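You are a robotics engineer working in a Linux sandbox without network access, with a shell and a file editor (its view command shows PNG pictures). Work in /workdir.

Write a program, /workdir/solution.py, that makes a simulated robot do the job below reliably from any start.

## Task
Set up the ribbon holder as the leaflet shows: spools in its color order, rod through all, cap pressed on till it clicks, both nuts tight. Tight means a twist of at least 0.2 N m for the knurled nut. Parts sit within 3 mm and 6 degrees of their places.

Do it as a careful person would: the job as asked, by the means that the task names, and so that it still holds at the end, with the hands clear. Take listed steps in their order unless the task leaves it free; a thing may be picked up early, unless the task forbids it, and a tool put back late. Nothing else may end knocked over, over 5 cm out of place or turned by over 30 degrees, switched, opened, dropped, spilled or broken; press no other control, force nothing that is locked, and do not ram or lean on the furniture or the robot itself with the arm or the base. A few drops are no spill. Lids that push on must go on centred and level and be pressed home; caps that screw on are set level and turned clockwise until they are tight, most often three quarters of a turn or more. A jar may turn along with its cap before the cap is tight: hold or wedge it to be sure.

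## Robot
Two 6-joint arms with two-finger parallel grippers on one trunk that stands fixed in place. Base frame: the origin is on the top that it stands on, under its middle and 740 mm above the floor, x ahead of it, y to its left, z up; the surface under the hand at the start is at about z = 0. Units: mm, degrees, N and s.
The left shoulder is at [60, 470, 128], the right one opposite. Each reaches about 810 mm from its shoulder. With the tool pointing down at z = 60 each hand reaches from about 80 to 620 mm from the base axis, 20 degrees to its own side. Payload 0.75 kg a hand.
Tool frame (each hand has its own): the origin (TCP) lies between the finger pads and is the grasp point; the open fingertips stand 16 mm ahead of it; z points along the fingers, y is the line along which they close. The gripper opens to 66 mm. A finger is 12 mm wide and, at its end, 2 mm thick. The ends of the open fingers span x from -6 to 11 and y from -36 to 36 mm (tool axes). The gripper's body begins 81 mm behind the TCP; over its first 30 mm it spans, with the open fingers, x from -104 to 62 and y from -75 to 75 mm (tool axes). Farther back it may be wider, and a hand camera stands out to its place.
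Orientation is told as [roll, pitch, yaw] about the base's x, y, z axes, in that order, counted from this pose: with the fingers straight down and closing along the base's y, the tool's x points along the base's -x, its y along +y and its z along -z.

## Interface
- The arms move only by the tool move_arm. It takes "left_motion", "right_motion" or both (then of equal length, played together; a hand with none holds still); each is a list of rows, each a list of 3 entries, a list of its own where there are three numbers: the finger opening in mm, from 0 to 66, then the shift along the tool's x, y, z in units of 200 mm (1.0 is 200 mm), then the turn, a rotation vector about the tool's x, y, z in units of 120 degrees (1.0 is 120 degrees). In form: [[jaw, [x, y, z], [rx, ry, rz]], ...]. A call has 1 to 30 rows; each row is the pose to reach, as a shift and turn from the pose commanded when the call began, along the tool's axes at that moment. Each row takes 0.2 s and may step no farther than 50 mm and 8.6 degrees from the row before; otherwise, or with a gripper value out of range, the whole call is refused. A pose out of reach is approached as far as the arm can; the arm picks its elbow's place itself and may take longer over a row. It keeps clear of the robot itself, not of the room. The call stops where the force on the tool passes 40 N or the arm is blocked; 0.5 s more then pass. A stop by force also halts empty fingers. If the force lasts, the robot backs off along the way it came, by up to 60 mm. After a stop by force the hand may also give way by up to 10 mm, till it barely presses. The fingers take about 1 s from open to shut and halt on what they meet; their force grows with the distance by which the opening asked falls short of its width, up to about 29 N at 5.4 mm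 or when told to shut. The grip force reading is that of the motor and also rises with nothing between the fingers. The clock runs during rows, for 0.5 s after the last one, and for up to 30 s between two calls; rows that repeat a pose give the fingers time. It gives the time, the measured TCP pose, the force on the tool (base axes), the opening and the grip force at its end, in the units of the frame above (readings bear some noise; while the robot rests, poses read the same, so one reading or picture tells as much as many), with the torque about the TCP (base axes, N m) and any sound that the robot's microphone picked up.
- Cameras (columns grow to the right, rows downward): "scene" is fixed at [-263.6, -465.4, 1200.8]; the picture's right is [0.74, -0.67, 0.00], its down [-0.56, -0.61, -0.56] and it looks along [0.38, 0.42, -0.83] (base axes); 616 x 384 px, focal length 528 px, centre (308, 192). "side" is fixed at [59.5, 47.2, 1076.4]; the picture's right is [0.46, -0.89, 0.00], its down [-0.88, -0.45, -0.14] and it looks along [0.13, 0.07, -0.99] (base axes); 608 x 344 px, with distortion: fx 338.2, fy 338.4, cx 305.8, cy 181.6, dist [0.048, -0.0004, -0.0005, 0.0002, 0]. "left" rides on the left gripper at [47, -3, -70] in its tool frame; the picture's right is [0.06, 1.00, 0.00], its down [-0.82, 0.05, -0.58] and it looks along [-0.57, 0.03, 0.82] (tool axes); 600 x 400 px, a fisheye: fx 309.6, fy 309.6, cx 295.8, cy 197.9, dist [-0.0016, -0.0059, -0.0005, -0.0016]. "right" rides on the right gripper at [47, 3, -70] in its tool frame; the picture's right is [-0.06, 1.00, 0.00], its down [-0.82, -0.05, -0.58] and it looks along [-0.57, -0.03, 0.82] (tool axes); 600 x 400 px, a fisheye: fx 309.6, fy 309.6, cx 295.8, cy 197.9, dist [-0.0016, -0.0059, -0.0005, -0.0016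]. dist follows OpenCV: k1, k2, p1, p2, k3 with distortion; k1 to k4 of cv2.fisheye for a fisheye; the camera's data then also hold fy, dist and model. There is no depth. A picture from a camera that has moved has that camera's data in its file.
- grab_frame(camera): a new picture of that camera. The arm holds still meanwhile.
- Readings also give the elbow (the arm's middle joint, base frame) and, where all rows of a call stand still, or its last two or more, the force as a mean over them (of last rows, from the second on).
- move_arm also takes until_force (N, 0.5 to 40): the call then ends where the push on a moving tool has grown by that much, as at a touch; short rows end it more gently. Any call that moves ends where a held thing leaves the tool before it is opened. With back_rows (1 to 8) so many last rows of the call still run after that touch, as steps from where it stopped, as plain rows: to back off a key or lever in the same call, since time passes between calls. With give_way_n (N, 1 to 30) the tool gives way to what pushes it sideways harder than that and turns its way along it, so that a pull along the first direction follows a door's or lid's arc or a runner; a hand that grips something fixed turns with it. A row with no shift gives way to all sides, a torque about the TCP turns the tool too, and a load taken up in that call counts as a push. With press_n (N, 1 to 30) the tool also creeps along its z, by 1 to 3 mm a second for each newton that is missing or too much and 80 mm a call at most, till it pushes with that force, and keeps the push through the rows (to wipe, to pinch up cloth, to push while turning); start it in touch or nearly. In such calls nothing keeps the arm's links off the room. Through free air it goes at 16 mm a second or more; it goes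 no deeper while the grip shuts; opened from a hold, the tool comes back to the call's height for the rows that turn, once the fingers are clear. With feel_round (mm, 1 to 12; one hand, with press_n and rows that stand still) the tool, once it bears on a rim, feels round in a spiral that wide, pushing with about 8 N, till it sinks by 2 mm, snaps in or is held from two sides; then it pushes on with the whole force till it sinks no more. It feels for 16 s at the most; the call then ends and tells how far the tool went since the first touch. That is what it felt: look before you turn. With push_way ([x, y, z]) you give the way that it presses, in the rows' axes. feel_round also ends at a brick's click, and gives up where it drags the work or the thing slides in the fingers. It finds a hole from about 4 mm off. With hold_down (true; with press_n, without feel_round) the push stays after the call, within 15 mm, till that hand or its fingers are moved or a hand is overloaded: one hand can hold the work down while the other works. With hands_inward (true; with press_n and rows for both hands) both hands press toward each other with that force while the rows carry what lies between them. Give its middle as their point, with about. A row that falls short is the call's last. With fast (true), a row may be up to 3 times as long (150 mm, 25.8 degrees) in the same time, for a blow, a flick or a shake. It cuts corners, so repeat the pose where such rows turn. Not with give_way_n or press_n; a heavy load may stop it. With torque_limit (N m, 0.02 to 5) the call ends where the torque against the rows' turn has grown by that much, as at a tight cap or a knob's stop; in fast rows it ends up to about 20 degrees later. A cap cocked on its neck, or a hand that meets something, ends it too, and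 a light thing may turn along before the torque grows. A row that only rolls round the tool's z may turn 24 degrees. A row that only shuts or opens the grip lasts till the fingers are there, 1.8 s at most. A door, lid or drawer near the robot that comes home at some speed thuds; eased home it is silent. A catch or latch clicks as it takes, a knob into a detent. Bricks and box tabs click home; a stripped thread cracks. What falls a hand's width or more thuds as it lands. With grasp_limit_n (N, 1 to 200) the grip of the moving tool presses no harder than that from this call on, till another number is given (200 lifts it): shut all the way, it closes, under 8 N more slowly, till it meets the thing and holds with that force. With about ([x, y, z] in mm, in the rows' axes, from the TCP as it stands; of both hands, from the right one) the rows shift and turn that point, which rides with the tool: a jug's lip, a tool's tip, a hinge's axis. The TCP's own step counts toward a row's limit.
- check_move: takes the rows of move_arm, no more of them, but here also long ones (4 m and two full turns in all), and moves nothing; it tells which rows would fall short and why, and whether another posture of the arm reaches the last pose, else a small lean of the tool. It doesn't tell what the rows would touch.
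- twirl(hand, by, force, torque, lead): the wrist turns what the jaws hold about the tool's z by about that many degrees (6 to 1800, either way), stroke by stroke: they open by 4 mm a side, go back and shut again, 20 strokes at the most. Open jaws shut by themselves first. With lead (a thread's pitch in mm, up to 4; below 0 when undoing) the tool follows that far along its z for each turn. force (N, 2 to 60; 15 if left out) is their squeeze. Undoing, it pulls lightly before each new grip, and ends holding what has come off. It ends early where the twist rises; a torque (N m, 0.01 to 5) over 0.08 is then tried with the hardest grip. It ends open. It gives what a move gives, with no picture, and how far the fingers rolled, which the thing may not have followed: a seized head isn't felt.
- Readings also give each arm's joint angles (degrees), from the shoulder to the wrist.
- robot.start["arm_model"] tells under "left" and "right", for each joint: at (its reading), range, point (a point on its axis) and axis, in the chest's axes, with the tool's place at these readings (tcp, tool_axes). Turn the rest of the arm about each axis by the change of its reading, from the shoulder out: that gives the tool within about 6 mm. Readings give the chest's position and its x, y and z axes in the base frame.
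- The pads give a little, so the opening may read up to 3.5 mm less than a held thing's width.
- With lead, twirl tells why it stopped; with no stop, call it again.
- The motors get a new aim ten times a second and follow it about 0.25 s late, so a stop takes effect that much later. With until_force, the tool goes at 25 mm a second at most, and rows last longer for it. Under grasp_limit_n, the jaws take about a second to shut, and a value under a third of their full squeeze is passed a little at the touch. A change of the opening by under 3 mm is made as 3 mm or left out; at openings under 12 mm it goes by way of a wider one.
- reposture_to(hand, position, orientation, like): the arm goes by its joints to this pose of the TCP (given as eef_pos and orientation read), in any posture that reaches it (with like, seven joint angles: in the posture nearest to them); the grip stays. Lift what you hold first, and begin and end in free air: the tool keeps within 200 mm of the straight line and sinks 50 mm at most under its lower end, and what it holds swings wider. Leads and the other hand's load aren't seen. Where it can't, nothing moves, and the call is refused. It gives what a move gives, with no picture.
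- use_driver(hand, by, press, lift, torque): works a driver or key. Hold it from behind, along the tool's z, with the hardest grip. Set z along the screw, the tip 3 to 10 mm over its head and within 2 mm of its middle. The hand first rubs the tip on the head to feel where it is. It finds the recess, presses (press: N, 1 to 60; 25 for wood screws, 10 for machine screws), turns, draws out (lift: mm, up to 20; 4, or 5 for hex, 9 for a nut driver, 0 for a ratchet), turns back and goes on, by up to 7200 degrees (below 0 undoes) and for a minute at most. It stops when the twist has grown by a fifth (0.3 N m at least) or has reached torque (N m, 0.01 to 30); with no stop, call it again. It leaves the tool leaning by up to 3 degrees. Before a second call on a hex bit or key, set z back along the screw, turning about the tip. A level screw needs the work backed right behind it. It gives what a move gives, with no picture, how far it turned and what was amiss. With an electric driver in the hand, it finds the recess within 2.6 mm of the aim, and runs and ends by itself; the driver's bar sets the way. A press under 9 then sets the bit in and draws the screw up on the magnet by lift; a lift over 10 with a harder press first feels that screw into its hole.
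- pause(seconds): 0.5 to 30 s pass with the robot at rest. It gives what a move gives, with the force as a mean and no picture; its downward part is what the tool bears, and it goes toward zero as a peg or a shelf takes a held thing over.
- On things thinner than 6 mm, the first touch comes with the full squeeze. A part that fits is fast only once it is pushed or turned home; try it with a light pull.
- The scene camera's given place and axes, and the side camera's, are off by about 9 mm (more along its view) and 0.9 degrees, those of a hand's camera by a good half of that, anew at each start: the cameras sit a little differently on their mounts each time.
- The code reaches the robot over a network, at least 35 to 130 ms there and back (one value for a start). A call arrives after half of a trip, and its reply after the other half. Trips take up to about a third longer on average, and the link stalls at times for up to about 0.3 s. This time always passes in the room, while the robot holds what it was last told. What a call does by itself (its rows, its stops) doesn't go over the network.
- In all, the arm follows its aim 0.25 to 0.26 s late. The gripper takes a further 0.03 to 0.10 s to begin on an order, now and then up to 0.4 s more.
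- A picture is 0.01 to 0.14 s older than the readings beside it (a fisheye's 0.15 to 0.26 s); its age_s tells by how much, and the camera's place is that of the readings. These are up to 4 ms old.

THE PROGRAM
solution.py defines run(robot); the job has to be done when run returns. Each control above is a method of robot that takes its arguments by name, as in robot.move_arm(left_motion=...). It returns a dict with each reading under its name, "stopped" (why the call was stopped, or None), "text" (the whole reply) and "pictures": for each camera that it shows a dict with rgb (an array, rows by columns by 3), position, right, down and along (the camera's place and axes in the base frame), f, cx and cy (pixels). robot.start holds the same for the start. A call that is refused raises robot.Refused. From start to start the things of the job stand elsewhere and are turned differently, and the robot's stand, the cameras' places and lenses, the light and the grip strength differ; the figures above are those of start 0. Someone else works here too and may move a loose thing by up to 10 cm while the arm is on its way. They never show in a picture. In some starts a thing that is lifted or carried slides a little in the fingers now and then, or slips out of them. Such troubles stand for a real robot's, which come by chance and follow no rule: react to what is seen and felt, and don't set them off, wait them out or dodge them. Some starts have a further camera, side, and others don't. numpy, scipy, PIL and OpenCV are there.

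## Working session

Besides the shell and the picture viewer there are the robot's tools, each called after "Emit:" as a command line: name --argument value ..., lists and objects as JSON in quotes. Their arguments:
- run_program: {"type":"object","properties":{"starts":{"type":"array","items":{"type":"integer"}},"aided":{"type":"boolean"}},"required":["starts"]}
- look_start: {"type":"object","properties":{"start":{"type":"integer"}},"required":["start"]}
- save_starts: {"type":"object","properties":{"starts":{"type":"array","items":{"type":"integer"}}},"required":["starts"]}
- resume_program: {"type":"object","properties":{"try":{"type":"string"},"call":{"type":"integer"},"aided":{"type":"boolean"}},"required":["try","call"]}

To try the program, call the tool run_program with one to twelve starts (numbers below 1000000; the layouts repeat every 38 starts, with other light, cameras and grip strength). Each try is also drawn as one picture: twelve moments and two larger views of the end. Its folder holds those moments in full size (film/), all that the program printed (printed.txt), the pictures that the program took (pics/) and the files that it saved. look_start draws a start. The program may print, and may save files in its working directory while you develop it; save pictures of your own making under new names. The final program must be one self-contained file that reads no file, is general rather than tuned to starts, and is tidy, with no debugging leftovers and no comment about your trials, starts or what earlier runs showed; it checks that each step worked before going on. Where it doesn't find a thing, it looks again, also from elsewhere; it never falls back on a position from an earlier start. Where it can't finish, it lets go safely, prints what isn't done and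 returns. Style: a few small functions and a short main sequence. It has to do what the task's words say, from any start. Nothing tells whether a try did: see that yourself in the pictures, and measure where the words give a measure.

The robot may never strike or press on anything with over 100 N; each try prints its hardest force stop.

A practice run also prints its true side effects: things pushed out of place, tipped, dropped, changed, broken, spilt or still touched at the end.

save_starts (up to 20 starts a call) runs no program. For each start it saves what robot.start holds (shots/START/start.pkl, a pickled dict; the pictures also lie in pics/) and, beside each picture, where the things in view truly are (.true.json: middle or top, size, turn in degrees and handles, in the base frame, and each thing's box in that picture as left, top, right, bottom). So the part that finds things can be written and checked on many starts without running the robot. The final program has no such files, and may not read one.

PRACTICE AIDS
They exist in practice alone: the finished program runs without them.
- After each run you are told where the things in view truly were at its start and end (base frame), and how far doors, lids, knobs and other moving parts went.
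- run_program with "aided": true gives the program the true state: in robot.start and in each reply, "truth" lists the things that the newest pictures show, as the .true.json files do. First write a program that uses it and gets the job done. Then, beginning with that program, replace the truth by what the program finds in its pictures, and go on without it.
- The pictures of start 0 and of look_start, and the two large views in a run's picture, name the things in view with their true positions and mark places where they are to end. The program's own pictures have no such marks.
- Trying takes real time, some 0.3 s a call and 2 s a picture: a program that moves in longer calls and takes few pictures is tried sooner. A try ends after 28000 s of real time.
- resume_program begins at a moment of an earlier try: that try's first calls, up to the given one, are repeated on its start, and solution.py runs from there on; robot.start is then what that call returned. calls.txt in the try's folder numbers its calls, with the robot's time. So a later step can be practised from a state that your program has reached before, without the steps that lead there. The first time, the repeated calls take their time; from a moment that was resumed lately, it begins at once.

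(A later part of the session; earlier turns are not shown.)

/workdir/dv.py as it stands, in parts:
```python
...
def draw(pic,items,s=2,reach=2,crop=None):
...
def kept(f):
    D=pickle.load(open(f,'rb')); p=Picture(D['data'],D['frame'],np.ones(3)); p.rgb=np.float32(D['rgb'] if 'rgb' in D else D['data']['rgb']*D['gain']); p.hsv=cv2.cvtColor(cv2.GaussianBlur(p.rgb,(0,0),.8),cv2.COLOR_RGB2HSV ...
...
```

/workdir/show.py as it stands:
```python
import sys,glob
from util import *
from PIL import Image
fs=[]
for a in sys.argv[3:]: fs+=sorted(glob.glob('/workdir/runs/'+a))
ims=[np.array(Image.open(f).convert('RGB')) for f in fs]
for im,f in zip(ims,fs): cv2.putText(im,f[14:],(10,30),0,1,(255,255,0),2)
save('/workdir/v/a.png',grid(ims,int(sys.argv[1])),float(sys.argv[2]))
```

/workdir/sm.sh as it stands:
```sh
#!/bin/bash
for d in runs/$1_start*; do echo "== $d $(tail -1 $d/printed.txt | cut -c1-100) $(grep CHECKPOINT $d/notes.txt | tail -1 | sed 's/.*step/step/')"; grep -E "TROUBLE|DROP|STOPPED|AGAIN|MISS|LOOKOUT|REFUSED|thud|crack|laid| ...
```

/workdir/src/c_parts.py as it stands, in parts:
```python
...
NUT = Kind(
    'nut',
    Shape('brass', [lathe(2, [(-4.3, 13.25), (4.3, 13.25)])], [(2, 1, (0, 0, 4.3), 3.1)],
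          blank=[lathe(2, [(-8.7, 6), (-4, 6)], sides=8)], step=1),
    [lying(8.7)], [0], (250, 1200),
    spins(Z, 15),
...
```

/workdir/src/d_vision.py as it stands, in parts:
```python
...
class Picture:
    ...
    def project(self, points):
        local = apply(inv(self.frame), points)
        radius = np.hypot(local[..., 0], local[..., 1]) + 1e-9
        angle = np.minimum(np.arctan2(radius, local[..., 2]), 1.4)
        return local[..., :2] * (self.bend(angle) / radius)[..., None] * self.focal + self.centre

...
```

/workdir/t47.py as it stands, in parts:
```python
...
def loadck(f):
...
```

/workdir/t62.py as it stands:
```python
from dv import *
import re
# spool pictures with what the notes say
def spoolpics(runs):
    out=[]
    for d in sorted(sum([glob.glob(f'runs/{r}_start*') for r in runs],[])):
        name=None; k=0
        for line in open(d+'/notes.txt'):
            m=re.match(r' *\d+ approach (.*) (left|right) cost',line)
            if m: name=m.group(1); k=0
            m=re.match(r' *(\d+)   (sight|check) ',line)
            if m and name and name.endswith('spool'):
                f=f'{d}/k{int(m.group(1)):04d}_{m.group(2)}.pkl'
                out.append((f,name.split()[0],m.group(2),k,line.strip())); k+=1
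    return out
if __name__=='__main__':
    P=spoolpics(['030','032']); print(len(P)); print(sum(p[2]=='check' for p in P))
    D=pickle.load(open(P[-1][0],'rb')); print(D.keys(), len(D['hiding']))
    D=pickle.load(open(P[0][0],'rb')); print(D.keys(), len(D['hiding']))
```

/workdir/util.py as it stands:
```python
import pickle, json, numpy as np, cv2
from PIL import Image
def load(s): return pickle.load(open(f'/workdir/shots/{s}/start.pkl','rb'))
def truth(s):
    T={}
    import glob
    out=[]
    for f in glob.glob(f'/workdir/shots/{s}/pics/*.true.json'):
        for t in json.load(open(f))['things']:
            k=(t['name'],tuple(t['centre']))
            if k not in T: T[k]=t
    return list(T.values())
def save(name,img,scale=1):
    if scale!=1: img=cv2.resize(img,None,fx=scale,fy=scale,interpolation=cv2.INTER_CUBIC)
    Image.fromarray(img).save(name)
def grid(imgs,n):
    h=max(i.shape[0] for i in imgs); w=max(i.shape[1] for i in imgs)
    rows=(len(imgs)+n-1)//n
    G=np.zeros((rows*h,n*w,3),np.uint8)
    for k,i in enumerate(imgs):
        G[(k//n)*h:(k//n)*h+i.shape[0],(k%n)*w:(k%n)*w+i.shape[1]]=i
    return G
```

```bash
cd /workdir && ./sm.sh 036 150 30 | grep -v laid
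```

```text
== runs/036_start11 DONE step': 14} real 1502 clock 1332.8
== runs/036_start13 FAILED Trouble('no hand can get at the guide bar') step': 11} real 1044 clock 895.7
 324 AGAIN
 566 TROUBLE no hand can get at the guide bar
 629 TROUBLE no hand can get at the guide bar
 689 TROUBLE no hand can get at the guide bar
 749 TROUBLE no hand can get at the guide bar
 809 TROUBLE no hand can get at the guide bar
 869 TROUBLE no hand can get at the guide bar
== runs/036_start14 FAILED Trouble('there is no room to lay the guide bar down') step': 11} real 1180 clock 1044.9
 321 AGAIN
 448 AGAIN
 469 AGAIN
 760 TROUBLE the guide bar does not go in
== runs/036_start16 DONE step': 14} real 1705 clock 1566.8
 461 TROUBLE the right arm does not reach [  0. -78. 106.]
== runs/036_start17 DONE step': 14} real 1705 clock 1492.4
== runs/036_start18 DONE step': 14} real 1713 clock 1540.8
 341 AGAIN
 830   short [-1.4 -3.5  6.   0.2  0.3 -0.3] [-1.4  6.1 13. ]
 830 TROUBLE the fingers do not get round the nut
== runs/036_start19 FAILED Trouble('there is no room to lay the nut down') step': 12} real 1189 clock 1039.0
 750 TROUBLE the nut does not get tight
 906 TROUBLE the nut does not go on its stud
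1075 TROUBLE the nut does not go on its stud
== runs/036_start20 FAILED Trouble('no hand can get at the guide bar') step': 11} real 913 clock 796.2
 367 AGAIN
 522 TROUBLE no hand can get at the guide bar
 585 TROUBLE no hand can get at the guide bar
 645 TROUBLE no hand can get at the guide bar
 705 TROUBLE no hand can get at the guide bar
 765 TROUBLE no hand can get at the guide bar
 825 TROUBLE no hand can get at the guide bar
== runs/036_start21 FAILED Trouble('there is no room to lay the nut down') step': 12} real 1055 clock 920.3
 288 AGAIN
 393 AGAIN
 578   short [-0.7  2.8  6.9 -0.6  0.2 -1.1] [ 1.3 -2.4 12.3]
 578 TROUBLE the fingers do not get round the nut
 735 TROUBLE the nut does not go on its stud
== runs/036_start22 FAILED Trouble('the nut is not where it was') step': 13} real 2001 clock 1944.3
 455 AGAIN
 461 TROUBLE the right arm does not reach [  0. -79. 108.]
 734 STOPPED right stopped in row 6 (right hand): the held thing left the tool; the commanded pose is now the measured one
 742 STOPPED right stopped in row 8 (right hand): the held thing left the tool; the commanded pose is now the measured one
 749 TROUBLE the nut is not on its stud
 820 TROUBLE the nut is not where it was
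 894 STOPPED left stopped in row 5 (left hand): the held thing left the tool; the commanded pose is now the measured one
 894 DROP nut 0.0 25.2 [-57.  -94.8  89.6  19.7 178.7  -0.1]
 894 TROUBLE the nut slipped out of the fingers
 963 TROUBLE the nut is not where it was
1257 TROUBLE no nut is to be seen
1317 TROUBLE no nut is to be seen
1377 TROUBLE no nut is to be seen
1443 TROUBLE the nut is not where it was
1505 TROUBLE no nut is to be seen
1565 TROUBLE no nut is to be seen
```

```bash
cd /workdir && awk '$1>=596 && $1<=690' runs/036_start14/notes.txt | grep -v "^  \|^Trace" | cut -c1-130 | head -64
```

```text
 596 approach cap left cost 78 [ -8.9 236.4  18.4 121.3 106.4 -26.9]
 600   seen 0.62 [-0.3  1.6  1.4] [ 0.  -0.   0.3]
 601   run up 1 [ 0.3 -0.5  0.2]
 603   closed 21.3 [-0.3 -0.8 -0.2  0.1 -0.1 -0.3] [-3.3  0.7  0. ] 31.9
 607 approach rod right cost 63 [  -0.  -112.8   46.6 -113.4  113.4   25.1]
 611   holder 0.8 299 [ 0.1  0.1  0.4 -0.   0.1 -0.1]
 612   run up 1 [0.7 0.7 0.6]
 614   closed 20.5 [ 0.8  0.1  0.9  0.  -0.1  0.1] [ 0.  -0.6 -0.4] 32.2
 616   holder 0.76 109 [ 0.4 -0.3  0.5  0.   0.  -0.1]
 616   sight 0.79 34 [-0.   0.2  0.  -0.1 -0.1  0.1] 
 617   run up 1 [ 0.4 -0.2  0.5]
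 618   cap on [ 0.5  8.6  0.6 -0.1 -0.  -0. ] [-4.5  3.9  0.7]
 621   cap 8 [ 1.   3.8 -0.2  0.3 -0.2 -0.2] [-0.8 10.5  0.8] other [   0.2 -111.6   49.4] [  2.7 -12.1   0.6]
 623   cap 12 [ 0.7  3.7 -0.1  0.4 -0.  -0. ] [ 0.9 13.   0.1] other [   0.1 -111.5   49.5] [  1.4 -19.7  -0.3]
 625   cap 16 [ 0.9  3.6 -0.   0.4 -0.   0. ] [-0.9 17.2 -2.1] other [   0.1 -111.5   49.5] [ -0.8 -25.8  -3. ]
 627   TEXT move_arm heard: snap
 627   cap 20 [-0.3  2.6  0.3  0.5  0.3  0.1] [-4.  23.1 -1.4] other [  -0.1 -111.3   49.8] [ -0.7 -26.7  -2.3]
 639   holder 0.77 303 [ 0.2 -0.2  0.3  0.1  0.   0. ]
 639   check cap 0.79 77 [-0.5  1.5 -0.1] [-0.4  0.1  1.8]
 639 CHECKPOINT {'order': ['red', 'orange', 'yellow', 'green', 'blue'], 'step': 11} real 1180 clock 1044.9
 642 approach guide bar left cost 9 [ 84.8 -56.   17.7 136.1 117.8   0.1]
 646   seen 0.96 [-0.3  0.2  0.2] [ 0.   0.  -0.1]
 647   run up 1 [-0.5  0.4 -0.3]
 649   closed 16.7 [-0.3  0.5 -1.1 -0.3 -0.2  0.1] [-5.1  5.7 -0.4] 32.0
 654   holder 0.43 39 [ 0.   0.2  0.8  0.1  0.  -0.1]
 654   sight 1.0 119 [-0.2  0.3  0.1 -0.   0.   0.3] 
 655   run up 1 [0.9 0.1 0.2]
 656   going 14 [ 1.1 -0.4 15.5 -0.3 -0.3  0.4] [ 1.3 -1.8  5.7]
 657   going 6 [ 1.  -0.2 13.1 -0.4 -0.4  0.4] [-1.   0.8 14.9]
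 665   holder 0.49 45 [ 0.   0.4  1.   0.1  0.  -0.1]
 665   holder 0.58 187 [ 0.4  0.8 -0.   0.  -0.  -0.1]
 665   slides 0.82 262 0.83 264
 665   sight 0.82 262 [ 2.1 -0.  -1.4 -0.5 -5.  -0.3] watched
 668   run up 3 [6.6 2.2 7.2]
 669   going 14 [ 6.4  0.5 26.8 -1.5 -0.8  0.8] [-0.3 15.7 16.3]
 674   holder 0.55 57 [-0.1 -0.   0.8  0.   0.1 -0.1]
 674   holder 0.67 205 [ 0.4  0.4  0.5  0.   0.1 -0. ]
 674   slides 0.81 281 0.82 284
 674   sight 0.81 281 [-0.6 -0.1  0.3 -0.6  0.  -0. ] watched
 677   run up 3 [4.1 1.4 5. ]
 678   going 14 [ 5.8 -0.7 24.9 -1.4 -0.8  0.2] [-0.9 17.8 16.9]
 683   holder 0.57 55 [-0.1  0.2  0.8  0.1  0.   0. ]
 683   holder 0.62 226 [ 0.4  0.4  0.3 -0.   0.1  0. ]
 683   slides 0.83 288 0.84 290
 683   sight 0.83 288 [ 0.4 -0.1 -0.1 -0.7 -0.1 -0. ] watched
 686   run up 3 [5.6 3.2 5.8]
 687   going 14 [ 5.9  0.2 24.5 -1.4 -0.8  0.4] [-0.2 18.4 16.3]
```

```bash
cd /workdir && for s in 19 21 22; do echo == $s; awk '/approach guide bar/{f=1} f' runs/036_start$s/notes.txt | grep -v "^  \|^Trace\|holder" | cut -c1-130 | head -24; done
```

```text
== 19
 563 approach guide bar left cost 15 [  85.1  128.5   17.5   11.6 -179.6   -0. ]
 567   seen 0.9 [-0.7  0.4  0.8] [ 0.  -0.1 -0. ]
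 568   run up 1 [0.3 0.3 0.4]
 570   closed 17.0 [-0.  -0.5 -1.1  0.1 -0.1  0.1] [ 1.2  0.2 -0.3] 22.6
 570   aside [-10.  20.   0.]
 575   sight 1.0 96 [ 0.1  0.1  0.1 -0.   0.1  0.1] 
 576   run up 1 [-0.2  0.4  0.2]
 577   going 14 [ 0.2 -0.3 13.7  0.1 -0.2 -0.1] [ 1.2 -1.6  3. ]
 578   going 6 [-0.1  0.1  6.2  0.1 -0.2 -0. ] [ 0.6 -0.6  2.9]
 579   going -1 [-0.   0.1 -0.8  0.2 -0.2 -0. ] [ 0.5 -1.   2.8]
 581   sight 0.99 89 [ 0.6 -0.  -0.3  0.1 -0.1 -0. ] 
 581   down [-0.   0.7  0.1 -0.  -0.1  0.1] [-0.1 -0.8  3. ]
 586   check guide bar 0.98 118 [-0.1  0.6  0.3] [-0.1  0.1  0.1]
 586 CHECKPOINT {'order': ['red', 'orange', 'yellow', 'green', 'blue'], 'step': 12} real 1189 clock 1039.0
 589 approach nut right cost 6 [-146.  -103.1   18.  -111.9  141.    -0. ]
 593   seen 0.55 [ 0.  -0.7  0.1] [ 0.  -0.   2.6]
 594   run up 1 [ 0.4 -0.1  1.4]
 596   closed 25.2 [ 0.6 -0.8 -0.   0.2  0.   0.1] [ 0.7  4.  -0.2] 22.3
 601   sight 0.64 50 [-1.6 -0.2  0.6  0.4  2.3 -0. ] 
 605   run up 4 [-0.2  0.6  0.3]
 606   going -1.5 [-0.5  0.8 -0.9  0.2 -0.  -0. ] [ 2.5  5.9 10.5]
 609   run up 1 [-0.5  0.5  1.1]
 611   nut 0.64 69 [-0.9  0.3  5.5]
 619   run up 3 [-0.3  0.7 -1. ]
== 21
 546 approach guide bar right cost 32 [ -74.4 -255.8   16.7 -150.2   99.1    0.2]
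 550   seen 0.98 [-0.4  0.3  0.1] [0. 0. 0.]
 551   run up 1 [-0.3  0.  -1. ]
 553   closed 16.6 [-0.4 -0.3 -1.3 -0.1  0.   0.4] [1.  1.6 3.1] 33.0
 559   sight 0.98 54 [ 0.4 -0.4 -0.8  0.2 -0.2  0.2] 
 560   run up 1 [-0.4 -0.5 -2. ]
 561   going 14 [-1.2 -0.6 10.5 -0.1  0.1  0. ] [2.8 6.3 3.2]
 562   going 6 [-1.6 -0.9  1.2 -0.7  0.3  0.1] [ -7.2 -14.9  -1.8]
 563   going -1 [-1.1  0.1 -0.1  0.1  0.   0.1] [ 5.3 16.9  1.4]
 565   sight 0.98 50 [ 0.2 -0.  -0.   0.  -0.2 -0.1] 
 565   down [-0.6  0.4 -0.2 -0.1  0.1  0.2] [ 5.6 15.5  0.3]
 570   check guide bar 0.99 72 [-0.3  0.9 -0.1] [-0.4 -0.1  0.2]
 570 CHECKPOINT {'order': ['red', 'orange', 'yellow', 'green', 'blue'], 'step': 12} real 1055 clock 920.3
 571 approach nut right cost 7 [ -55.8 -127.9   18.8  139.5 -113.7    0. ]
 576   seen 0.56 [ 0.1 -0.5 -0. ] [ 0.  -0.  -0.5]
 577   run up 1 [ 0.8 -0.2 -0.5]
 578   short [-0.7  2.8  6.9 -0.6  0.2 -1.1] [ 1.3 -2.4 12.3]
 578 TROUBLE the fingers do not get round the nut
 642 find nut [(0.72, [-56, -128, 7, 1]), (0.37, [-210, 145, 7, 1])]
 643 approach nut right cost 7 [ -55.9 -128.    18.1 -127.9  126.7    0. ]
 647   seen 0.55 [ 0.2 -0.7  0.6] [ 0.   0.  -6.2]
 648   run up 1 [-0.7 -0.8 -2.2]
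 650   closed 25.2 [-0.6 -0.9 -0.6 -0.  -0.4 -0.1] [ 0.7  2.2 -0.7] 33.7
 655   sight 0.78 62 [-1.  -0.3 -0.7  0.1  4.1  0. ] 
== 22
 661 approach guide bar left cost 32 [105.5  73.2  15.4 126.  128.5   0.2]
 665   seen 0.93 [-1.5  0.3  1.9] [-0.1  0.  -0.1]
 666   run up 1 [-0.9  0.8  0.5]
 668   closed 16.8 [-0.3  0.2 -0.6  0.2 -0.   0.1] [ 0.2 -0.2 -0.5] 33.2
 673   sight 1.0 123 [ 0.3  0.  -0.1  0.2 -0.1  0.1] 
 674   run up 1 [ 0.1 -0.3  0.3]
 675   going 14 [-0.2 -0.2 13.3  0.2  0.   0.1] [ 1.1 -1.7  2.7]
 676   going 6 [-0.3 -0.   5.9  0.1 -0.   0.1] [ 0.6 -2.1  3.2]
 677   going -1 [ 0.1 -0.6  0.3  0.1 -0.   0.1] [ 0.5 -1.6  5.4]
 679   sight 1.0 113 [ 0.3 -0.  -0.3  0.1 -0.2 -0. ] 
 679   down [ 0.2  0.1 -0.1 -0.1  0.1  0.1] [ 0.5 -1.4  3.7]
 684   check guide bar 1.0 140 [0.2 0.8 0.5] [-0.3  0.6  0.1]
 684 CHECKPOINT {'order': ['red', 'orange', 'yellow', 'green', 'blue'], 'step': 12} real 1250 clock 1127.0
 685 approach nut left cost 148 [ 239.1  193.9   19.7   79.6 -141.1   14.1]
 690   seen 0.99 [ 0.9 -0.7 -0.8] [ 0.  -0.  -3.6]
 691   run up 1 [ 1.5 -0.3  3.2]
 693   closed 25.8 [ 0.3  0.5  0.1 -0.2  0.2 -0.1] [10.3 -1.8  3.7] 33.2
 699   sight 0.89 55 [-0.1 -0.   0.  -0.  -0.2 -0. ] 
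 701   laid [ 0.3  0.1 -0.2  0.1  0.1  0.1] [ 3.2 -9.  12.4]
 707 approach nut right cost 6 [-200.2  -78.    18.2  109.7 -142.7   -0.1]
 711   seen 0.56 [ 1.2 -3.6  0.2] [ 0.  -0.  -3.1]
 713   run up 2 [0.1 0.1 1.1]
 715   closed 25.6 [ 0.2 -0.8 -2.2  0.1  0.1 -0.1] [0.8 1.6 0.3] 33.0
 720   sight 0.65 54 [-1.2 -0.3  0.8  0.3  2.   0. ] 
```

```bash
cd /workdir && echo == 19; awk '$1>=605 && $1<=860' runs/036_start19/notes.txt | grep -v "^  \|^Trace\|holder\|run up" | cut -c1-130 | head -42; echo == 21;  awk '$1>=655 && $1<=690' runs/036_start21/notes.txt | grep -v "^  \|^Trace" | cut -c1-130 | head -22; echo == 22;  awk '$1>=720 && $1<=760' runs/036_start22/notes.txt | grep -v "^  \|^Trace" | cut -c1-130 | head -30; grep -h "approach nut" runs/03[0256]*/notes.txt | awk '{print $4}' | sort | uniq -c
```

```text
== 19
 606   going -1.5 [-0.5  0.8 -0.9  0.2 -0.  -0. ] [ 2.5  5.9 10.5]
 611   nut 0.64 69 [-0.9  0.3  5.5]
 621   nut 0.68 73 [-1.   0.3  5.6]
 632   nut 0.66 70 [-1.2  0.2  5.7]
 640   nut 0.66 71 [-0.4  0.5  5.6]
 648   nut 0.62 65 [-1.  -0.2  4.6]
 657   nut 0.67 72 [-0.7  0.4  5.8]
 665   nut 0.66 71 [-0.8  0.3  5.6]
 673   nut 0.72 76 [-0.8 -0.   5.8]
 681   nut 0.69 73 [-0.7  0.6  5.8]
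 692   nut 0.68 72 [-0.8  0.1  5.7]
 700   nut 0.69 73 [-0.7  0.2  5.8]
 709   nut 0.68 72 [-0.9 -0.   5.7]
 718   nut 0.64 69 [-1.   0.   5.6]
 727   nut 0.68 73 [-0.9  0.   6.2]
 736   nut 0.67 71 [-0.7  0.4  5.6]
 747   nut 0.7 74 [-0.7  0.5  5.7]
 750 TROUBLE the nut does not get tight
 815 find nut [(0.64, [-126, 74, 7, 0])]
 818 approach nut left cost 6 [-125.6   74.    18.1   90.2  155.7    0. ]
 822   seen 0.61 [ 0.4  0.5 -0. ] [-0.   0.  -1.3]
 825   closed 25.9 [-0.4 -0.  -0.8  0.1 -0.2  0. ] [-1.5  1.4  0.2] 21.7
 830   sight 0.62 48 [ 0.8  0.1 -0.7 -0.1 -0.7  0. ] 
 832   going -1.5 [-0.4 -1.4 11.3 -0.7 -0.3 -0.4] [-0.7  1.7 23.2]
 835   sight 0.61 46 [ 0.6  0.  -1.1  0.1 -0.5 -0.1] 
 837   going -1.5 [-0.  -1.2 10.6 -0.4 -0.4 -0. ] [-2.3  3.3 23.6]
 840   sight 0.69 54 [-1.1  0.   0.7  0.1  2.5 -0.1] 
 842   going -1.5 [-0.2 -0.5 10.8 -0.5 -0.2 -0.2] [-1.3  5.7 25.4]
 845   sight 0.69 55 [-0.3  0.   0.2  0.   1.1 -0.1] 
 848   going -1.5 [ 0.3  0.1 10.3 -0.6 -0.2 -0.2] [-1.9  6.3 26.4]
 851   sight 0.69 55 [-0.   0.  -0.   0.1  0.2 -0.1] 
 853   going -1.5 [-0.3 -0.1 11.  -0.8 -0.3 -0. ] [-5.2  8.7 27.4]
 856   sight 0.7 56 [ 0.1  0.  -0.1  0.1  0.  -0.1] 
 858   going -1.5 [-0.2 -0.8 10.7 -0.7 -0.4 -0.1] [-4.4  7.1 28.6]
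== 21
 655   holder 0.85 247 [ 0.2  0.2 -0.2  0.1  0.1  0. ]
 655   sight 0.78 62 [-1.  -0.3 -0.7  0.1  4.1  0. ] 
 659   run up 4 [ 0.4  0.6 -1.9]
 660   going -1.5 [ 0.4  0.6  5.1  0.6 -0.3  0.1] [2.5 5.7 9.6]
 663   holder 0.84 255 [-0.   0.3  0.1  0.1  0.1  0. ]
 663   sight 0.81 64 [-0.5  0.  -0.3 -0.   4.7  0. ] 
 667   run up 4 [-0.2  0.5 -0.1]
 668   going -1.5 [ 0.2  1.6  5.2  0.6  0.  -0.1] [ 0.   0.7 11.6]
 671   holder 0.86 268 [ 0.1  0.2  0.   0.1 -0.  -0.1]
 671   sight 0.85 66 [-0.3  0.1 -0.6 -0.   5.   0. ] 
 674   run up 3 [0.2 0.3 0.6]
 675   going -1.5 [ 0.8  2.4  5.7  0.7 -0.3  0. ] [ 0.6  0.2 12.3]
 678   holder 0.83 263 [ 0.3  0.3  0.1  0.1  0.  -0. ]
 678   sight 0.86 66 [-0.3  0.  -0.5 -0.   3.8  0. ] 
 680   run up 2 [0.3 0.1 0.3]
 681   going -1.5 [ 1.   2.3  5.3  0.8 -0.1 -0.1] [ 2.7  2.3 13.9]
 684   holder 0.82 250 [ 0.1  0.1  0.1  0.1 -0.  -0. ]
 684   sight 0.89 68 [-0.7  0.  -0.2 -0.1  4.5  0. ] 
 688   run up 4 [-0.8  0.9 -0. ]
 689   going -1.5 [-0.2  2.5  5.7  0.5  0.  -0.1] [ 0.7  1.2 12.5]
== 22
 720   holder 0.88 261 [ 0.8 -0.8  0.2  0.   0.  -0. ]
 720   sight 0.65 54 [-1.2 -0.3  0.8  0.3  2.   0. ] 
 724   run up 4 [-0.5  0.3  1.9]
 725   going -1.5 [-0.4  1.2 -1.1 -0.2  0.   0.1] [0.2 1.1 7.4]
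 729   run up 2 [ 0.4 -0.3  0.9]
 731   nut 0.73 77 [-1.2  0.3  5.8]
 734   TEXT move_arm stopped in row 6 (right hand): the held thing left the tool; the commanded pose is now the measured one
 734 STOPPED right stopped in row 6 (right hand): the held thing left the tool; the commanded pose is now the measured one
 737   run up 1 [ 0.6 -0.  -1.6]
 739   nut 0.71 78 [-1.2  0.4  5.9]
 742   TEXT move_arm stopped in row 8 (right hand): the held thing left the tool; the commanded pose is now the measured one
 742 STOPPED right stopped in row 8 (right hand): the held thing left the tool; the commanded pose is now the measured one
 747   run up 3 [-0.3 -0.7 -3.8]
 749   nut 0.03 3 [0.3 0.1 4.7]
 749 TROUBLE the nut is not on its stud
     38 left
      9 right
```

```bash
cd /workdir && python show.py 3 0.43 '036_start14/k0665*jpg' '036_start14/k0674_sightb.jpg' '036_start19/k0601*jpg' '036_start21/k0576*jpg' '036_start21/k0655*jpg' '036_start21/k066[0-9]*jpg' '036_start22/k0749_nut.jpg' '036_start22/k0720*jpg'
```

```text
(no output)
```

View /workdir/v/a.png

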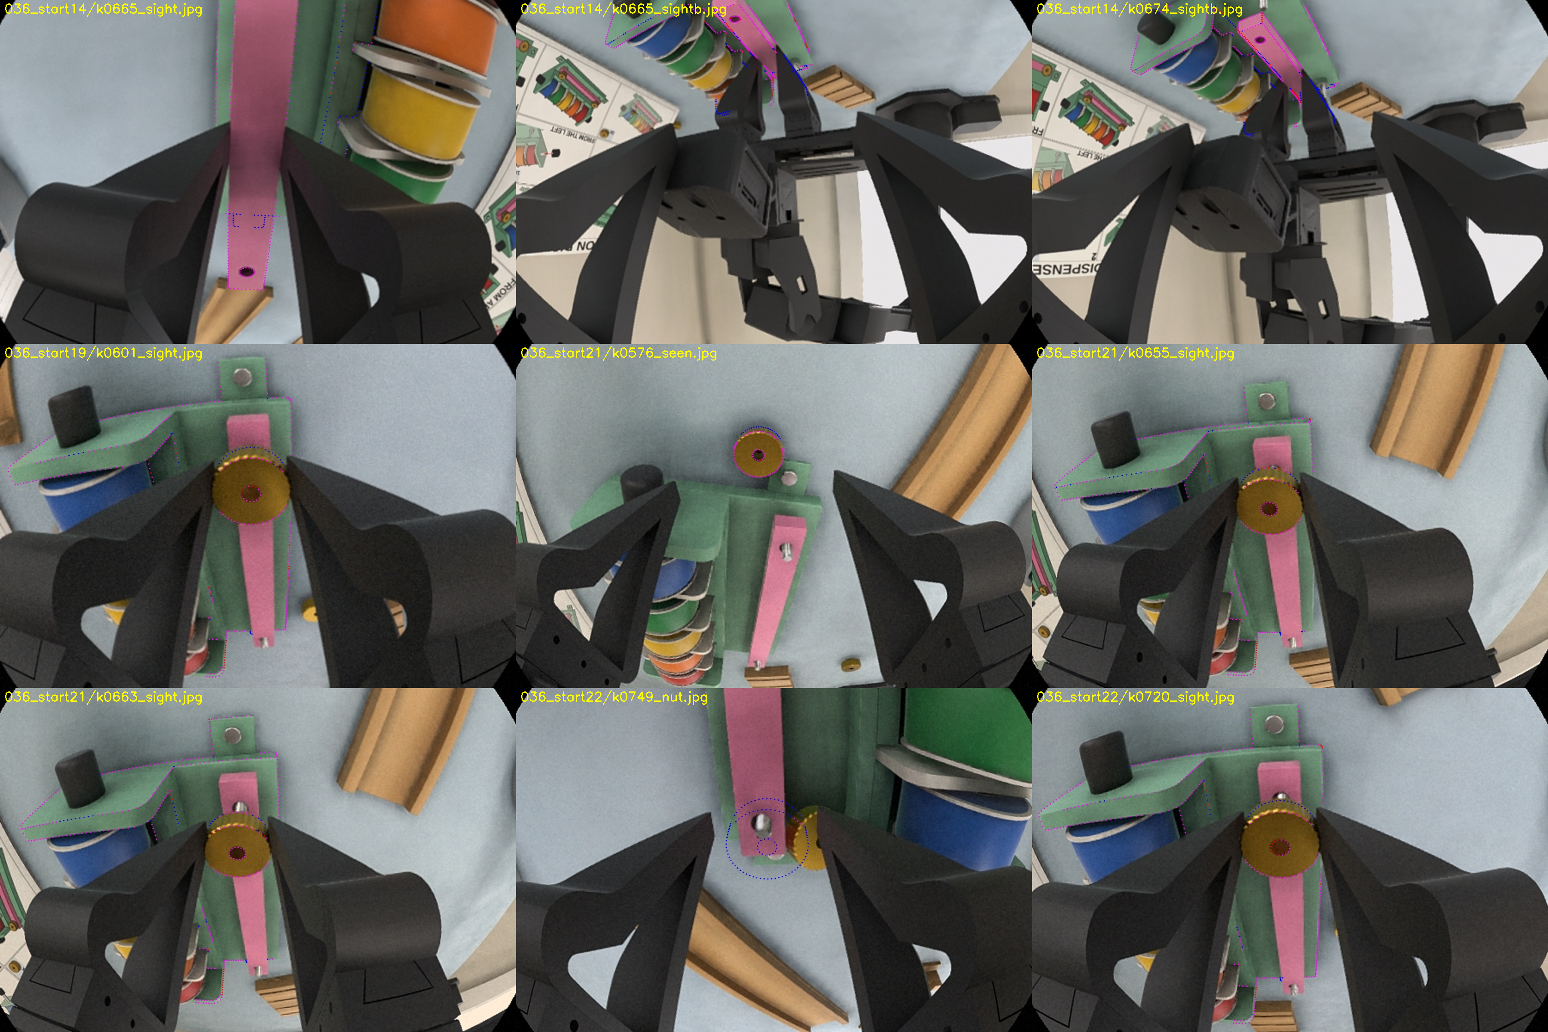

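```bash
cd /workdir && cat > t68.py <<'EOF'
from t47 import *
cell=loadck('runs/036_start19/ck0586.pkl')
for a in cell.arms: print(a.side,a.axes[-1],a.home[:3,2],a.limits[:,5],a.offsets, a.trims)
EOF
python t68.py; for f in runs/0[23]*/notes.txt; do awk -v f=$f '/approach nut/{s=$4} /  nut [01]/{h=h" "$NF} /CHECKPOINT|TROUBLE/{if(h!="")print f,s,h,($2=="TROUBLE"?"FAIL":"ok"); h=""}' $f; done | sed 's/runs.//; s/.notes.txt//; s/\]//g' | cut -c1-140
```

```text
left [ 0.01 -0.01  1.  ] [-0.01  0.01 -1.  ] [-175.  175.] [-0.    0.31 -0.47  0.13 -1.49 -4.02] [[ 0.11  0.07 -0.13 -0.12  0.18  0.13]
 [ 0.1  -0.1  -0.26  0.04  0.14 -0.02]]
right [-0.01 -0.01 -1.  ] [-0.01 -0.01 -1.  ] [-175.  175.] [ 0.    0.1  -0.03 -3.18 -0.76  2.76] [[ 0.   -0.08  0.12 -0.   -0.02  0.14]
 [ 0.06 -0.21 -0.1  -0.12 -0.05 -0.01]]
023_start0   2.3 ok
029_start0 left  5.5 4.3 3.8 2.7 1.9 1.1 0.1 ok
029_start0 left   5.3 4.4 3.7 2.6 1.5 0.9 -0.2 ok
030_start2 left  4.5  2.1 1.3 1.1 -0.5 -1.4 -0.7 ok
030_start2 left  4.8 4.8 3.1 2.3   -0.2 -0.9 ok
030_start3 left  4.7 4.4 3.2 1.6 0.6 -0.5 -0.2 ok
030_start3 left  5.8  3.9  2.1 1.3 0.3 ok
030_start4 left  5.4 4.6 3.8 2.8  1.2 0.4 -0.2 ok
030_start4 left  5.9 4.8 3.7 2.8 2.2 1.3 0.3 ok
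030_start6 left  5.3 4.9 2.8 2.5 1.8 0.3 -0.8 ok
030_start6 left  5.6 4.8 4.1  2.3 1.5 0.4 ok
032_start0 left  5.4 4.8 4.1 3.1  1.1 0.2 ok
032_start0 left     3.2 2.5 1.4 0.5 ok
035_start1 left  5.4 4.7 3.3 2.2 1.6 1.1 -0.1 ok
035_start1 left  5.5 4.6 3.7 2.9  1.2 0.3 ok
035_start10 left  5.3 3.5 2.1 1.2 0.4 -0.5 -1.1 ok
035_start10 left  5.8 5.1 3.1 3.3 1.8 1.4 0.6 ok
035_start27 left  5.2 4.7 2.3 1.5 0.6 -0.1  -1.6 ok
035_start27 left  5.6 4.7 3.8 2.9  1.2 0.5 -0.3 -0.6 -0.4 -0.4 -0.4 ok
035_start5 left  4.3 4.1 4.2 2.8 3.1 2.2 1.2 -0.1 -0.4 ok
035_start5 left  5.7 4.9  3.3 2.3 1.3 0.4 -0.3 ok
035_start7 left  3.9 3.2 2.5 1.3 0.3 0.1 -1.4 ok
035_start7 left   4.3 3.3 2.4 1.6 0.9 -0.3 ok
035_start8 left  5.5 4.5 3.7 2.7 2. 1.1 0.2 -1.6 ok
035_start8 left  5.6   3.1  1.1 0.7 -0.6 ok
035_start9 left  5.6 4.7 3.9 2.9 2.2 1.1 0.2 -0.5 ok
035_start9 left  5.8 4.8 3.8 2.8 2.1 1.1 0.3  ok
036_start11 left  4.2 3.4 2.7 1.6 0.7 -0.2 -0.8 ok
036_start11 left  4.3 3.7 2.6  0.9 0.2 -0.8 ok
036_start16 left  5.9 5.2 4.4 3.4 2.8 1.5 0.6 ok
036_start16 left  5.7 4.8 3.9 3.2 2.4 1.4 0.5 ok
036_start17 left  4.4 3.2 2.7 1.7  0.1 -0.3 ok
036_start17 left  4.3 3.6   0.9 0.2 -1.1 -1.9 ok
036_start18 left  4.4 3.4 2.3 1.7  -0.2 -0.7 -1.5 ok
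036_start18 left  4.8 5.2 4.1 3.3 1.7 0.3 0.3 ok
036_start19 right  5.5 5.6 5.7 5.6 4.6 5.8 5.6 5.8 5.8 5.7 5.8 5.7 5.6 6.2 5.6 5.7 FAIL
036_start22 right  5.8 5.9 4.7 FAIL
036_start22 left  4.7 3.2 2.1 1.4 0.5 0.1 -1.1 -2.2 ok
```

```bash
cd /workdir && cat > t69.py <<'EOF'
from t63 import *
ims=[]
for f in ['036_start21/k0655_sight','036_start21/k0663_sight','036_start21/k0684_sight','036_start19/k0601_sight','036_start22/k0720_sight','036_start19/k0830_sight','036_start21/k0647_seen','036_start19/k0593_seen']+[g[5:-4] for g in sorted(glob.glob('runs/036_start1[1678]/k*_sight.pkl'))[-1:]]:
    p,fr=kept(f'runs/{f}.pkl'); px=p.project(fr[0][:3,3]); r=50
    ims.append(draw(p,[(NUT.shape,fr[0])],5,crop=(px[0]-r,px[1]-r,px[0]+r,px[1]+r)))
save('v/a.png',grid(ims,3),.9)
EOF
python t69.py
```

```text
(no output)
```

View /workdir/v/a.png

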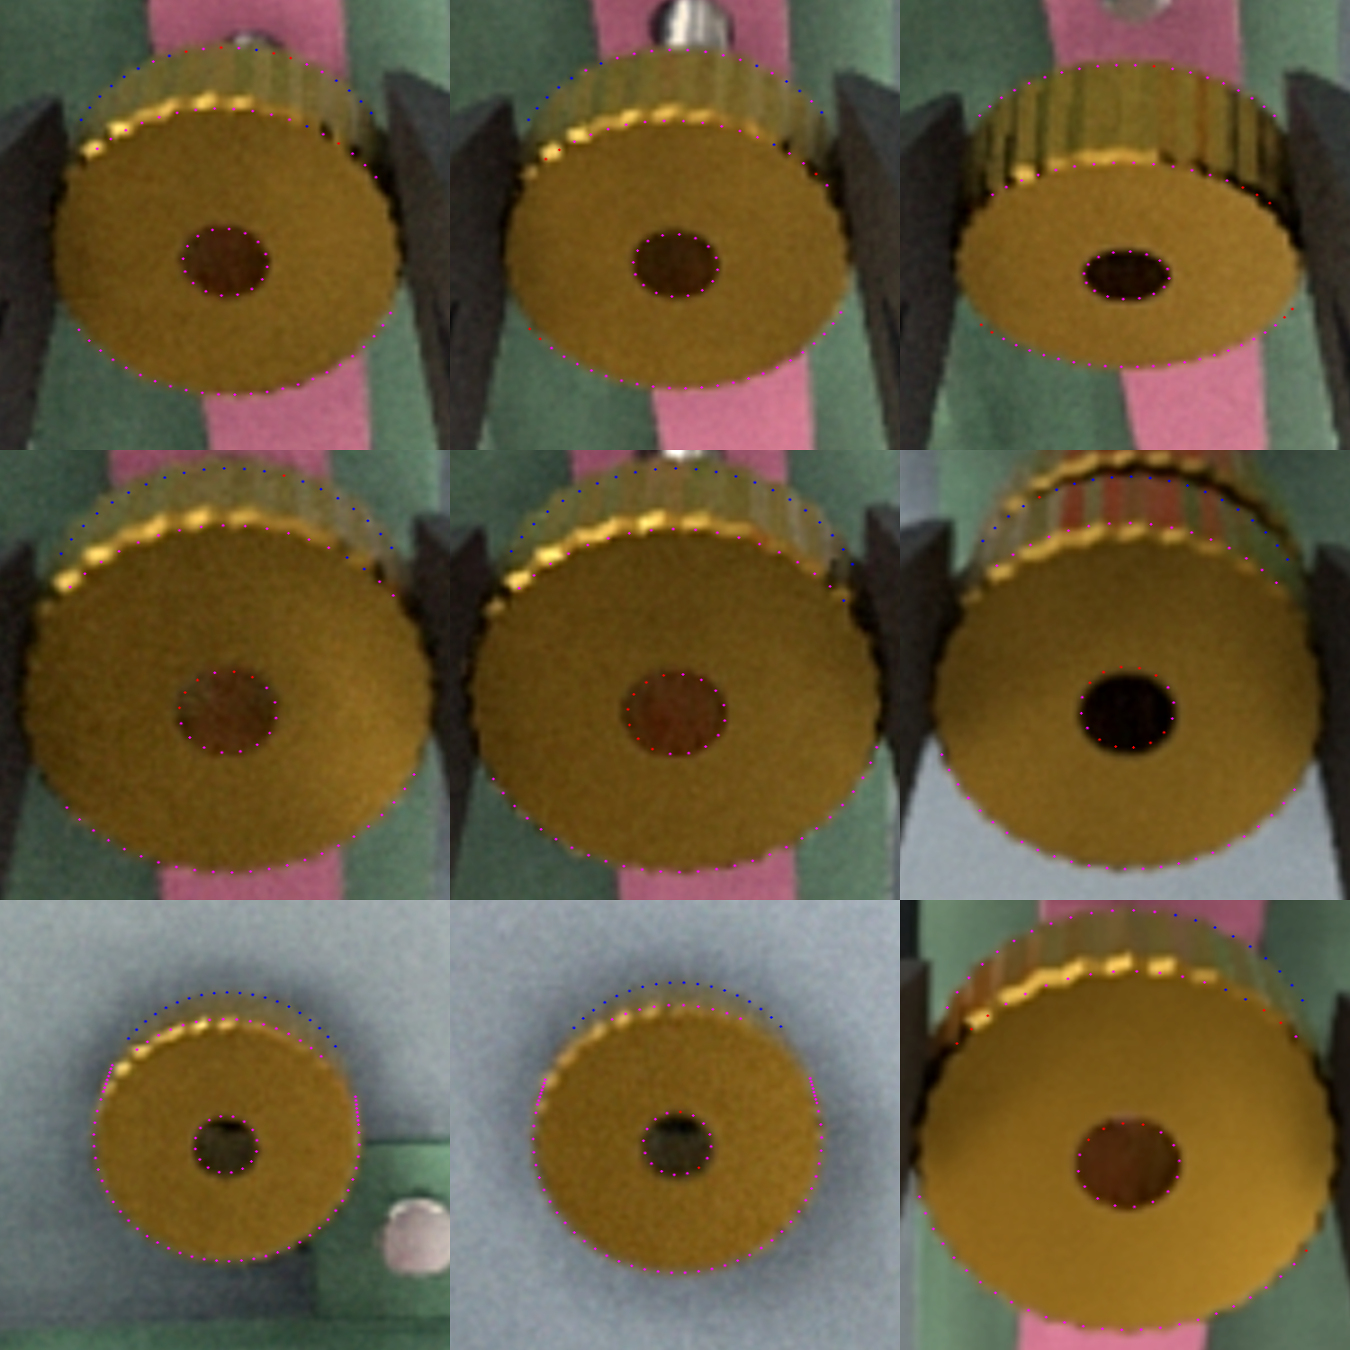

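```bash
cd /workdir && ls && wc -l src/* && cat mk.sh exp6.py sm.sh
```

```text
ds.py
dv.py
e.py
exp10.py
exp6.py
exp7.py
exp8.py
exp9.py
holders.pkl
mk.sh
o1.py
old
pics
rec.py
runs
shots
show.py
sm.sh
solution.py
src
st.py
start0
sv.py
t33.py
t34.py
t35.py
t36.py
t37.py
t38.py
t39.py
t40.py
t41.py
t42.py
t43.py
t44.py
t45.py
t46.py
t47.py
t48.py
t49.py
t50.py
t51.py
t52.py
t53.py
t54.py
t55.py
t56.py
t57.py
t58.py
t59.py
t60.py
t61.py
t62.py
t63.py
t64.py
t65.py
t66.py
t67.py
t68.py
t69.py
util.py
v
   61 src/a_geometry.py
  104 src/b_shapes.py
  120 src/c_parts.py
  293 src/d_vision.py
  260 src/e_arm.py
   89 src/f_calib.py
  242 src/g_cell.py
  288 src/h_handle.py
  188 src/i_steps.py
   61 src/j_main.py
 1706 total
#!/bin/bash
cd /workdir; cat src/*.py rec.py $1 > solution.py
if [ -n "$2" ]; then echo "_BLOB='$(base64 -w0 $2)'" >> solution.py; fi
python -c "import solution"
_MOVES=[]; _LAST=None
def run(robot):
    robot=Recorder(robot)
    try:
        if _BLOB: cell,extra=restore(robot); order=extra['order']; first=extra['step']
        else:
            cell=Cell(robot); order=get_ready(cell); first=0; checkpoint(cell,order=order,step=0)
        for i,step in list(enumerate(steps(order)))[first:_LAST]:
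            install(cell,*step); checkpoint(cell,order=order,step=i+1)
        for arm in cell.arms: cell.follow(arm,cell.station(arm,*PARK[arm.side]))
        print('DONE')
    except Exception as e: log(traceback.format_exc()); print('FAILED',repr(e))
#!/bin/bash
for d in runs/$1_start*; do echo "== $d $(tail -1 $d/printed.txt | cut -c1-100) $(grep CHECKPOINT $d/notes.txt | tail -1 | sed 's/.*step/step/')"; grep -E "TROUBLE|DROP|STOPPED|AGAIN|MISS|LOOKOUT|REFUSED|thud|crack|laid|  short" $d/notes.txt | cut -c1-${2:-150} | head -${3:-14}; done
```

```bash
cd /workdir && cat src/a_geometry.py src/b_shapes.py
```

```text
import re
from collections import namedtuple
from copy import copy
from functools import lru_cache

import cv2
import numpy as np
from scipy.ndimage import gaussian_filter1d
from scipy.spatial import ConvexHull
from scipy.spatial.transform import Rotation

# ---------------------------------------------------------------- poses (4 x 4; mm and degrees)

X, Y, Z = np.eye(3)
DOWN = np.diag([-1.0, 1.0, -1.0, 1.0])


def pose(shift=(0, 0, 0), turn=(0, 0, 0)):
    """The pose with this position and rotation vector."""
    result = np.eye(4)
    result[:3, :3] = cv2.Rodrigues(np.radians(np.asarray(turn, float)))[0]
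    result[:3, 3] = shift
    return result


def twist(frame):
    """Position and rotation vector of a pose, as six numbers."""
    return np.r_[frame[:3, 3], Rotation.from_matrix(frame[:3, :3]).as_rotvec(degrees=True)]


def inv(frame):
    return np.linalg.inv(frame)


def apply(frame, points):
    return np.asarray(points, float) @ frame[:3, :3].T + frame[:3, 3]


def unit(vector):
    return vector / (np.linalg.norm(vector, axis=-1, keepdims=True) + 1e-12)


def norm(vector):
    return float(np.linalg.norm(vector))


def shifted(frame, shift):
    return pose(shift) @ frame


def heading(vector):
    return float(np.degrees(np.arctan2(vector[1], vector[0])))


def wrap(angle, period=360):
    return (angle + period / 2) % period - period / 2


def angle_between(a, b):
    return float(np.degrees(np.arccos(np.clip(unit(a) @ unit(b), -1, 1))))


# ---------------------------------------------------------------- shapes


def box(xs, ys, zs):
    return np.array([[x, y, z] for x in xs for y in ys for z in zs], float)


def circle(radius, sides=32):
    angles = np.arange(sides) * 2 * np.pi / sides
    return radius * np.c_[np.cos(angles), np.sin(angles)]


def lathe(axis, profile, at=(0, 0, 0), sides=32):
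    """Corners of a convex body of revolution; profile lists (place along the axis, radius)."""
    return np.vstack([np.insert(circle(radius, sides), axis, place, axis=1) for place, radius in profile]) + at


def rounded(end, radius, fillet):
    """The profile of a cylinder's end with a rounded edge."""
    return [(end - np.sign(end) * fillet * (1 - sin), radius - fillet * (1 - cos)) for cos, sin in circle(1.0, 12)[:4]]


def plate(half_width, ys, bottom, top, top_radius, bottom_radius=0.0):
    """Corners of an upright plate across y, with rounded corners."""
    arc = circle(1.0, 16)[:5]
    outline = np.vstack([[half_width - top_radius, top - top_radius] + arc * top_radius,
                         [half_width - bottom_radius, bottom + bottom_radius] + arc * [1, -1] * bottom_radius])
    return np.array([[side * x, y, z] for x, z in outline for side in (-1, 1) for y in ys])


def hull_edges(corners):
    """Face planes of a convex body, and its edges as (start, end, one face's normal, the other's)."""
    hull = ConvexHull(corners)
    edges = []
    for face, (triangle, others) in enumerate(zip(hull.simplices, hull.neighbors)):
        for k, other in enumerate(others):
            first, second = hull.equations[[face, other], :3]
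            if other > face and first @ second < 0.9999:
                edges.append([*corners[np.delete(triangle, k)], first, second])
    return np.unique(hull.equations.round(6), axis=0), np.array(edges)


def rim_edges(axis, side, centre, radius):
    """The edges round the mouth of a hole in a face that looks along side * axis."""
    ring = lathe(axis, [(0, radius)], sides=16 if radius < 8 else 32)
    after = np.roll(ring, -1, axis=0)
    normal = np.tile(np.eye(3)[axis] * side, (len(ring), 1))
    scale = radius / norm(ring[0] + after[0]) * 2
    return np.stack([ring * scale + centre, after * scale + centre, normal, -unit(ring + after)], axis=1)


def along_edges(edges, step):
    """Points spread along edges, and the edge of each."""
    counts = np.maximum(1, np.linalg.norm(edges[:, 1] - edges[:, 0], axis=1) / step).astype(int)
    part = np.concatenate([(np.arange(n) + 0.5) / n for n in counts])[:, None]
    index = np.repeat(np.arange(len(edges)), counts)
    return edges[index, 0] + part * (edges[index, 1] - edges[index, 0]), index


class Shape:
    """A rigid thing of convex bodies, with points along its edges; those of blank bodies are not looked for."""

    def __init__(self, colour, bodies, holes=(), blank=(), step=2.0):
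        self.colour = colour
        self.solids, outlines = zip(*[hull_edges(body) for body in (*bodies, *blank)])
        self.corners = np.vstack([*bodies, *blank])
        self.skin = np.vstack([self.corners, along_edges(np.vstack(outlines), 4)[0]])
        self.bounds = self.corners.min(0), self.corners.max(0)
        rims = [rim_edges(*hole) for hole in holes]
        edges = np.vstack([*outlines[:len(bodies)], *rims])
        points, index = along_edges(edges, step)
        start, end, first, second = edges[index].transpose(1, 0, 2)
        of_hole, aside = index >= len(edges) - sum(map(len, rims)), 0.3 * unit(first - second)
        keep = of_hole | (np.minimum(self.distances(points + aside), self.distances(points - aside)) > -0.01)
        self.points, self.tangents = points[keep], unit(end - start)[keep]
        self.faces, self.of_hole = np.stack([first, second], axis=1)[keep], of_hole[keep]
        self.sharp = (self.faces[:, 0] * self.faces[:, 1]).sum(1) < 0.8

    def distances(self, points):
        """How far points are outside the shape, at least."""
        return np.min([(points @ planes[:, :3].T + planes[:, 3]).max(1) for planes in self.solids], axis=0)

    def depth(self, eye, rays):
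        """How far each ray goes from the eye, in its own lengths, until it meets the shape."""
        nearest = np.full(len(rays), np.inf)
        for planes in self.solids:
            slope = rays @ planes[:, :3].T
            reach = -(planes[:, :3] @ eye + planes[:, 3]) / np.where(np.abs(slope) < 1e-9, 1e-9, slope)
            enter = np.where(slope < -1e-9, reach, 0).max(1)
            leave = np.where(slope < -1e-9, np.inf, reach).min(1)
            nearest = np.minimum(nearest, np.where(enter < leave, enter, np.inf))
        return nearest



def gap(first, second, enough=15.0):
    """The least distance between two things, each a shape and its pose; below zero if they overlap."""
    least = enough
    for (shape, frame), (other, other_frame) in ((first, second), (second, first)):
        points = apply(inv(other_frame) @ frame, shape.skin)
        points = points[((points > other.bounds[0] - enough) & (points < other.bounds[1] + enough)).all(1)]
        least = min(least, other.distances(points).min(initial=enough))
    return least
```

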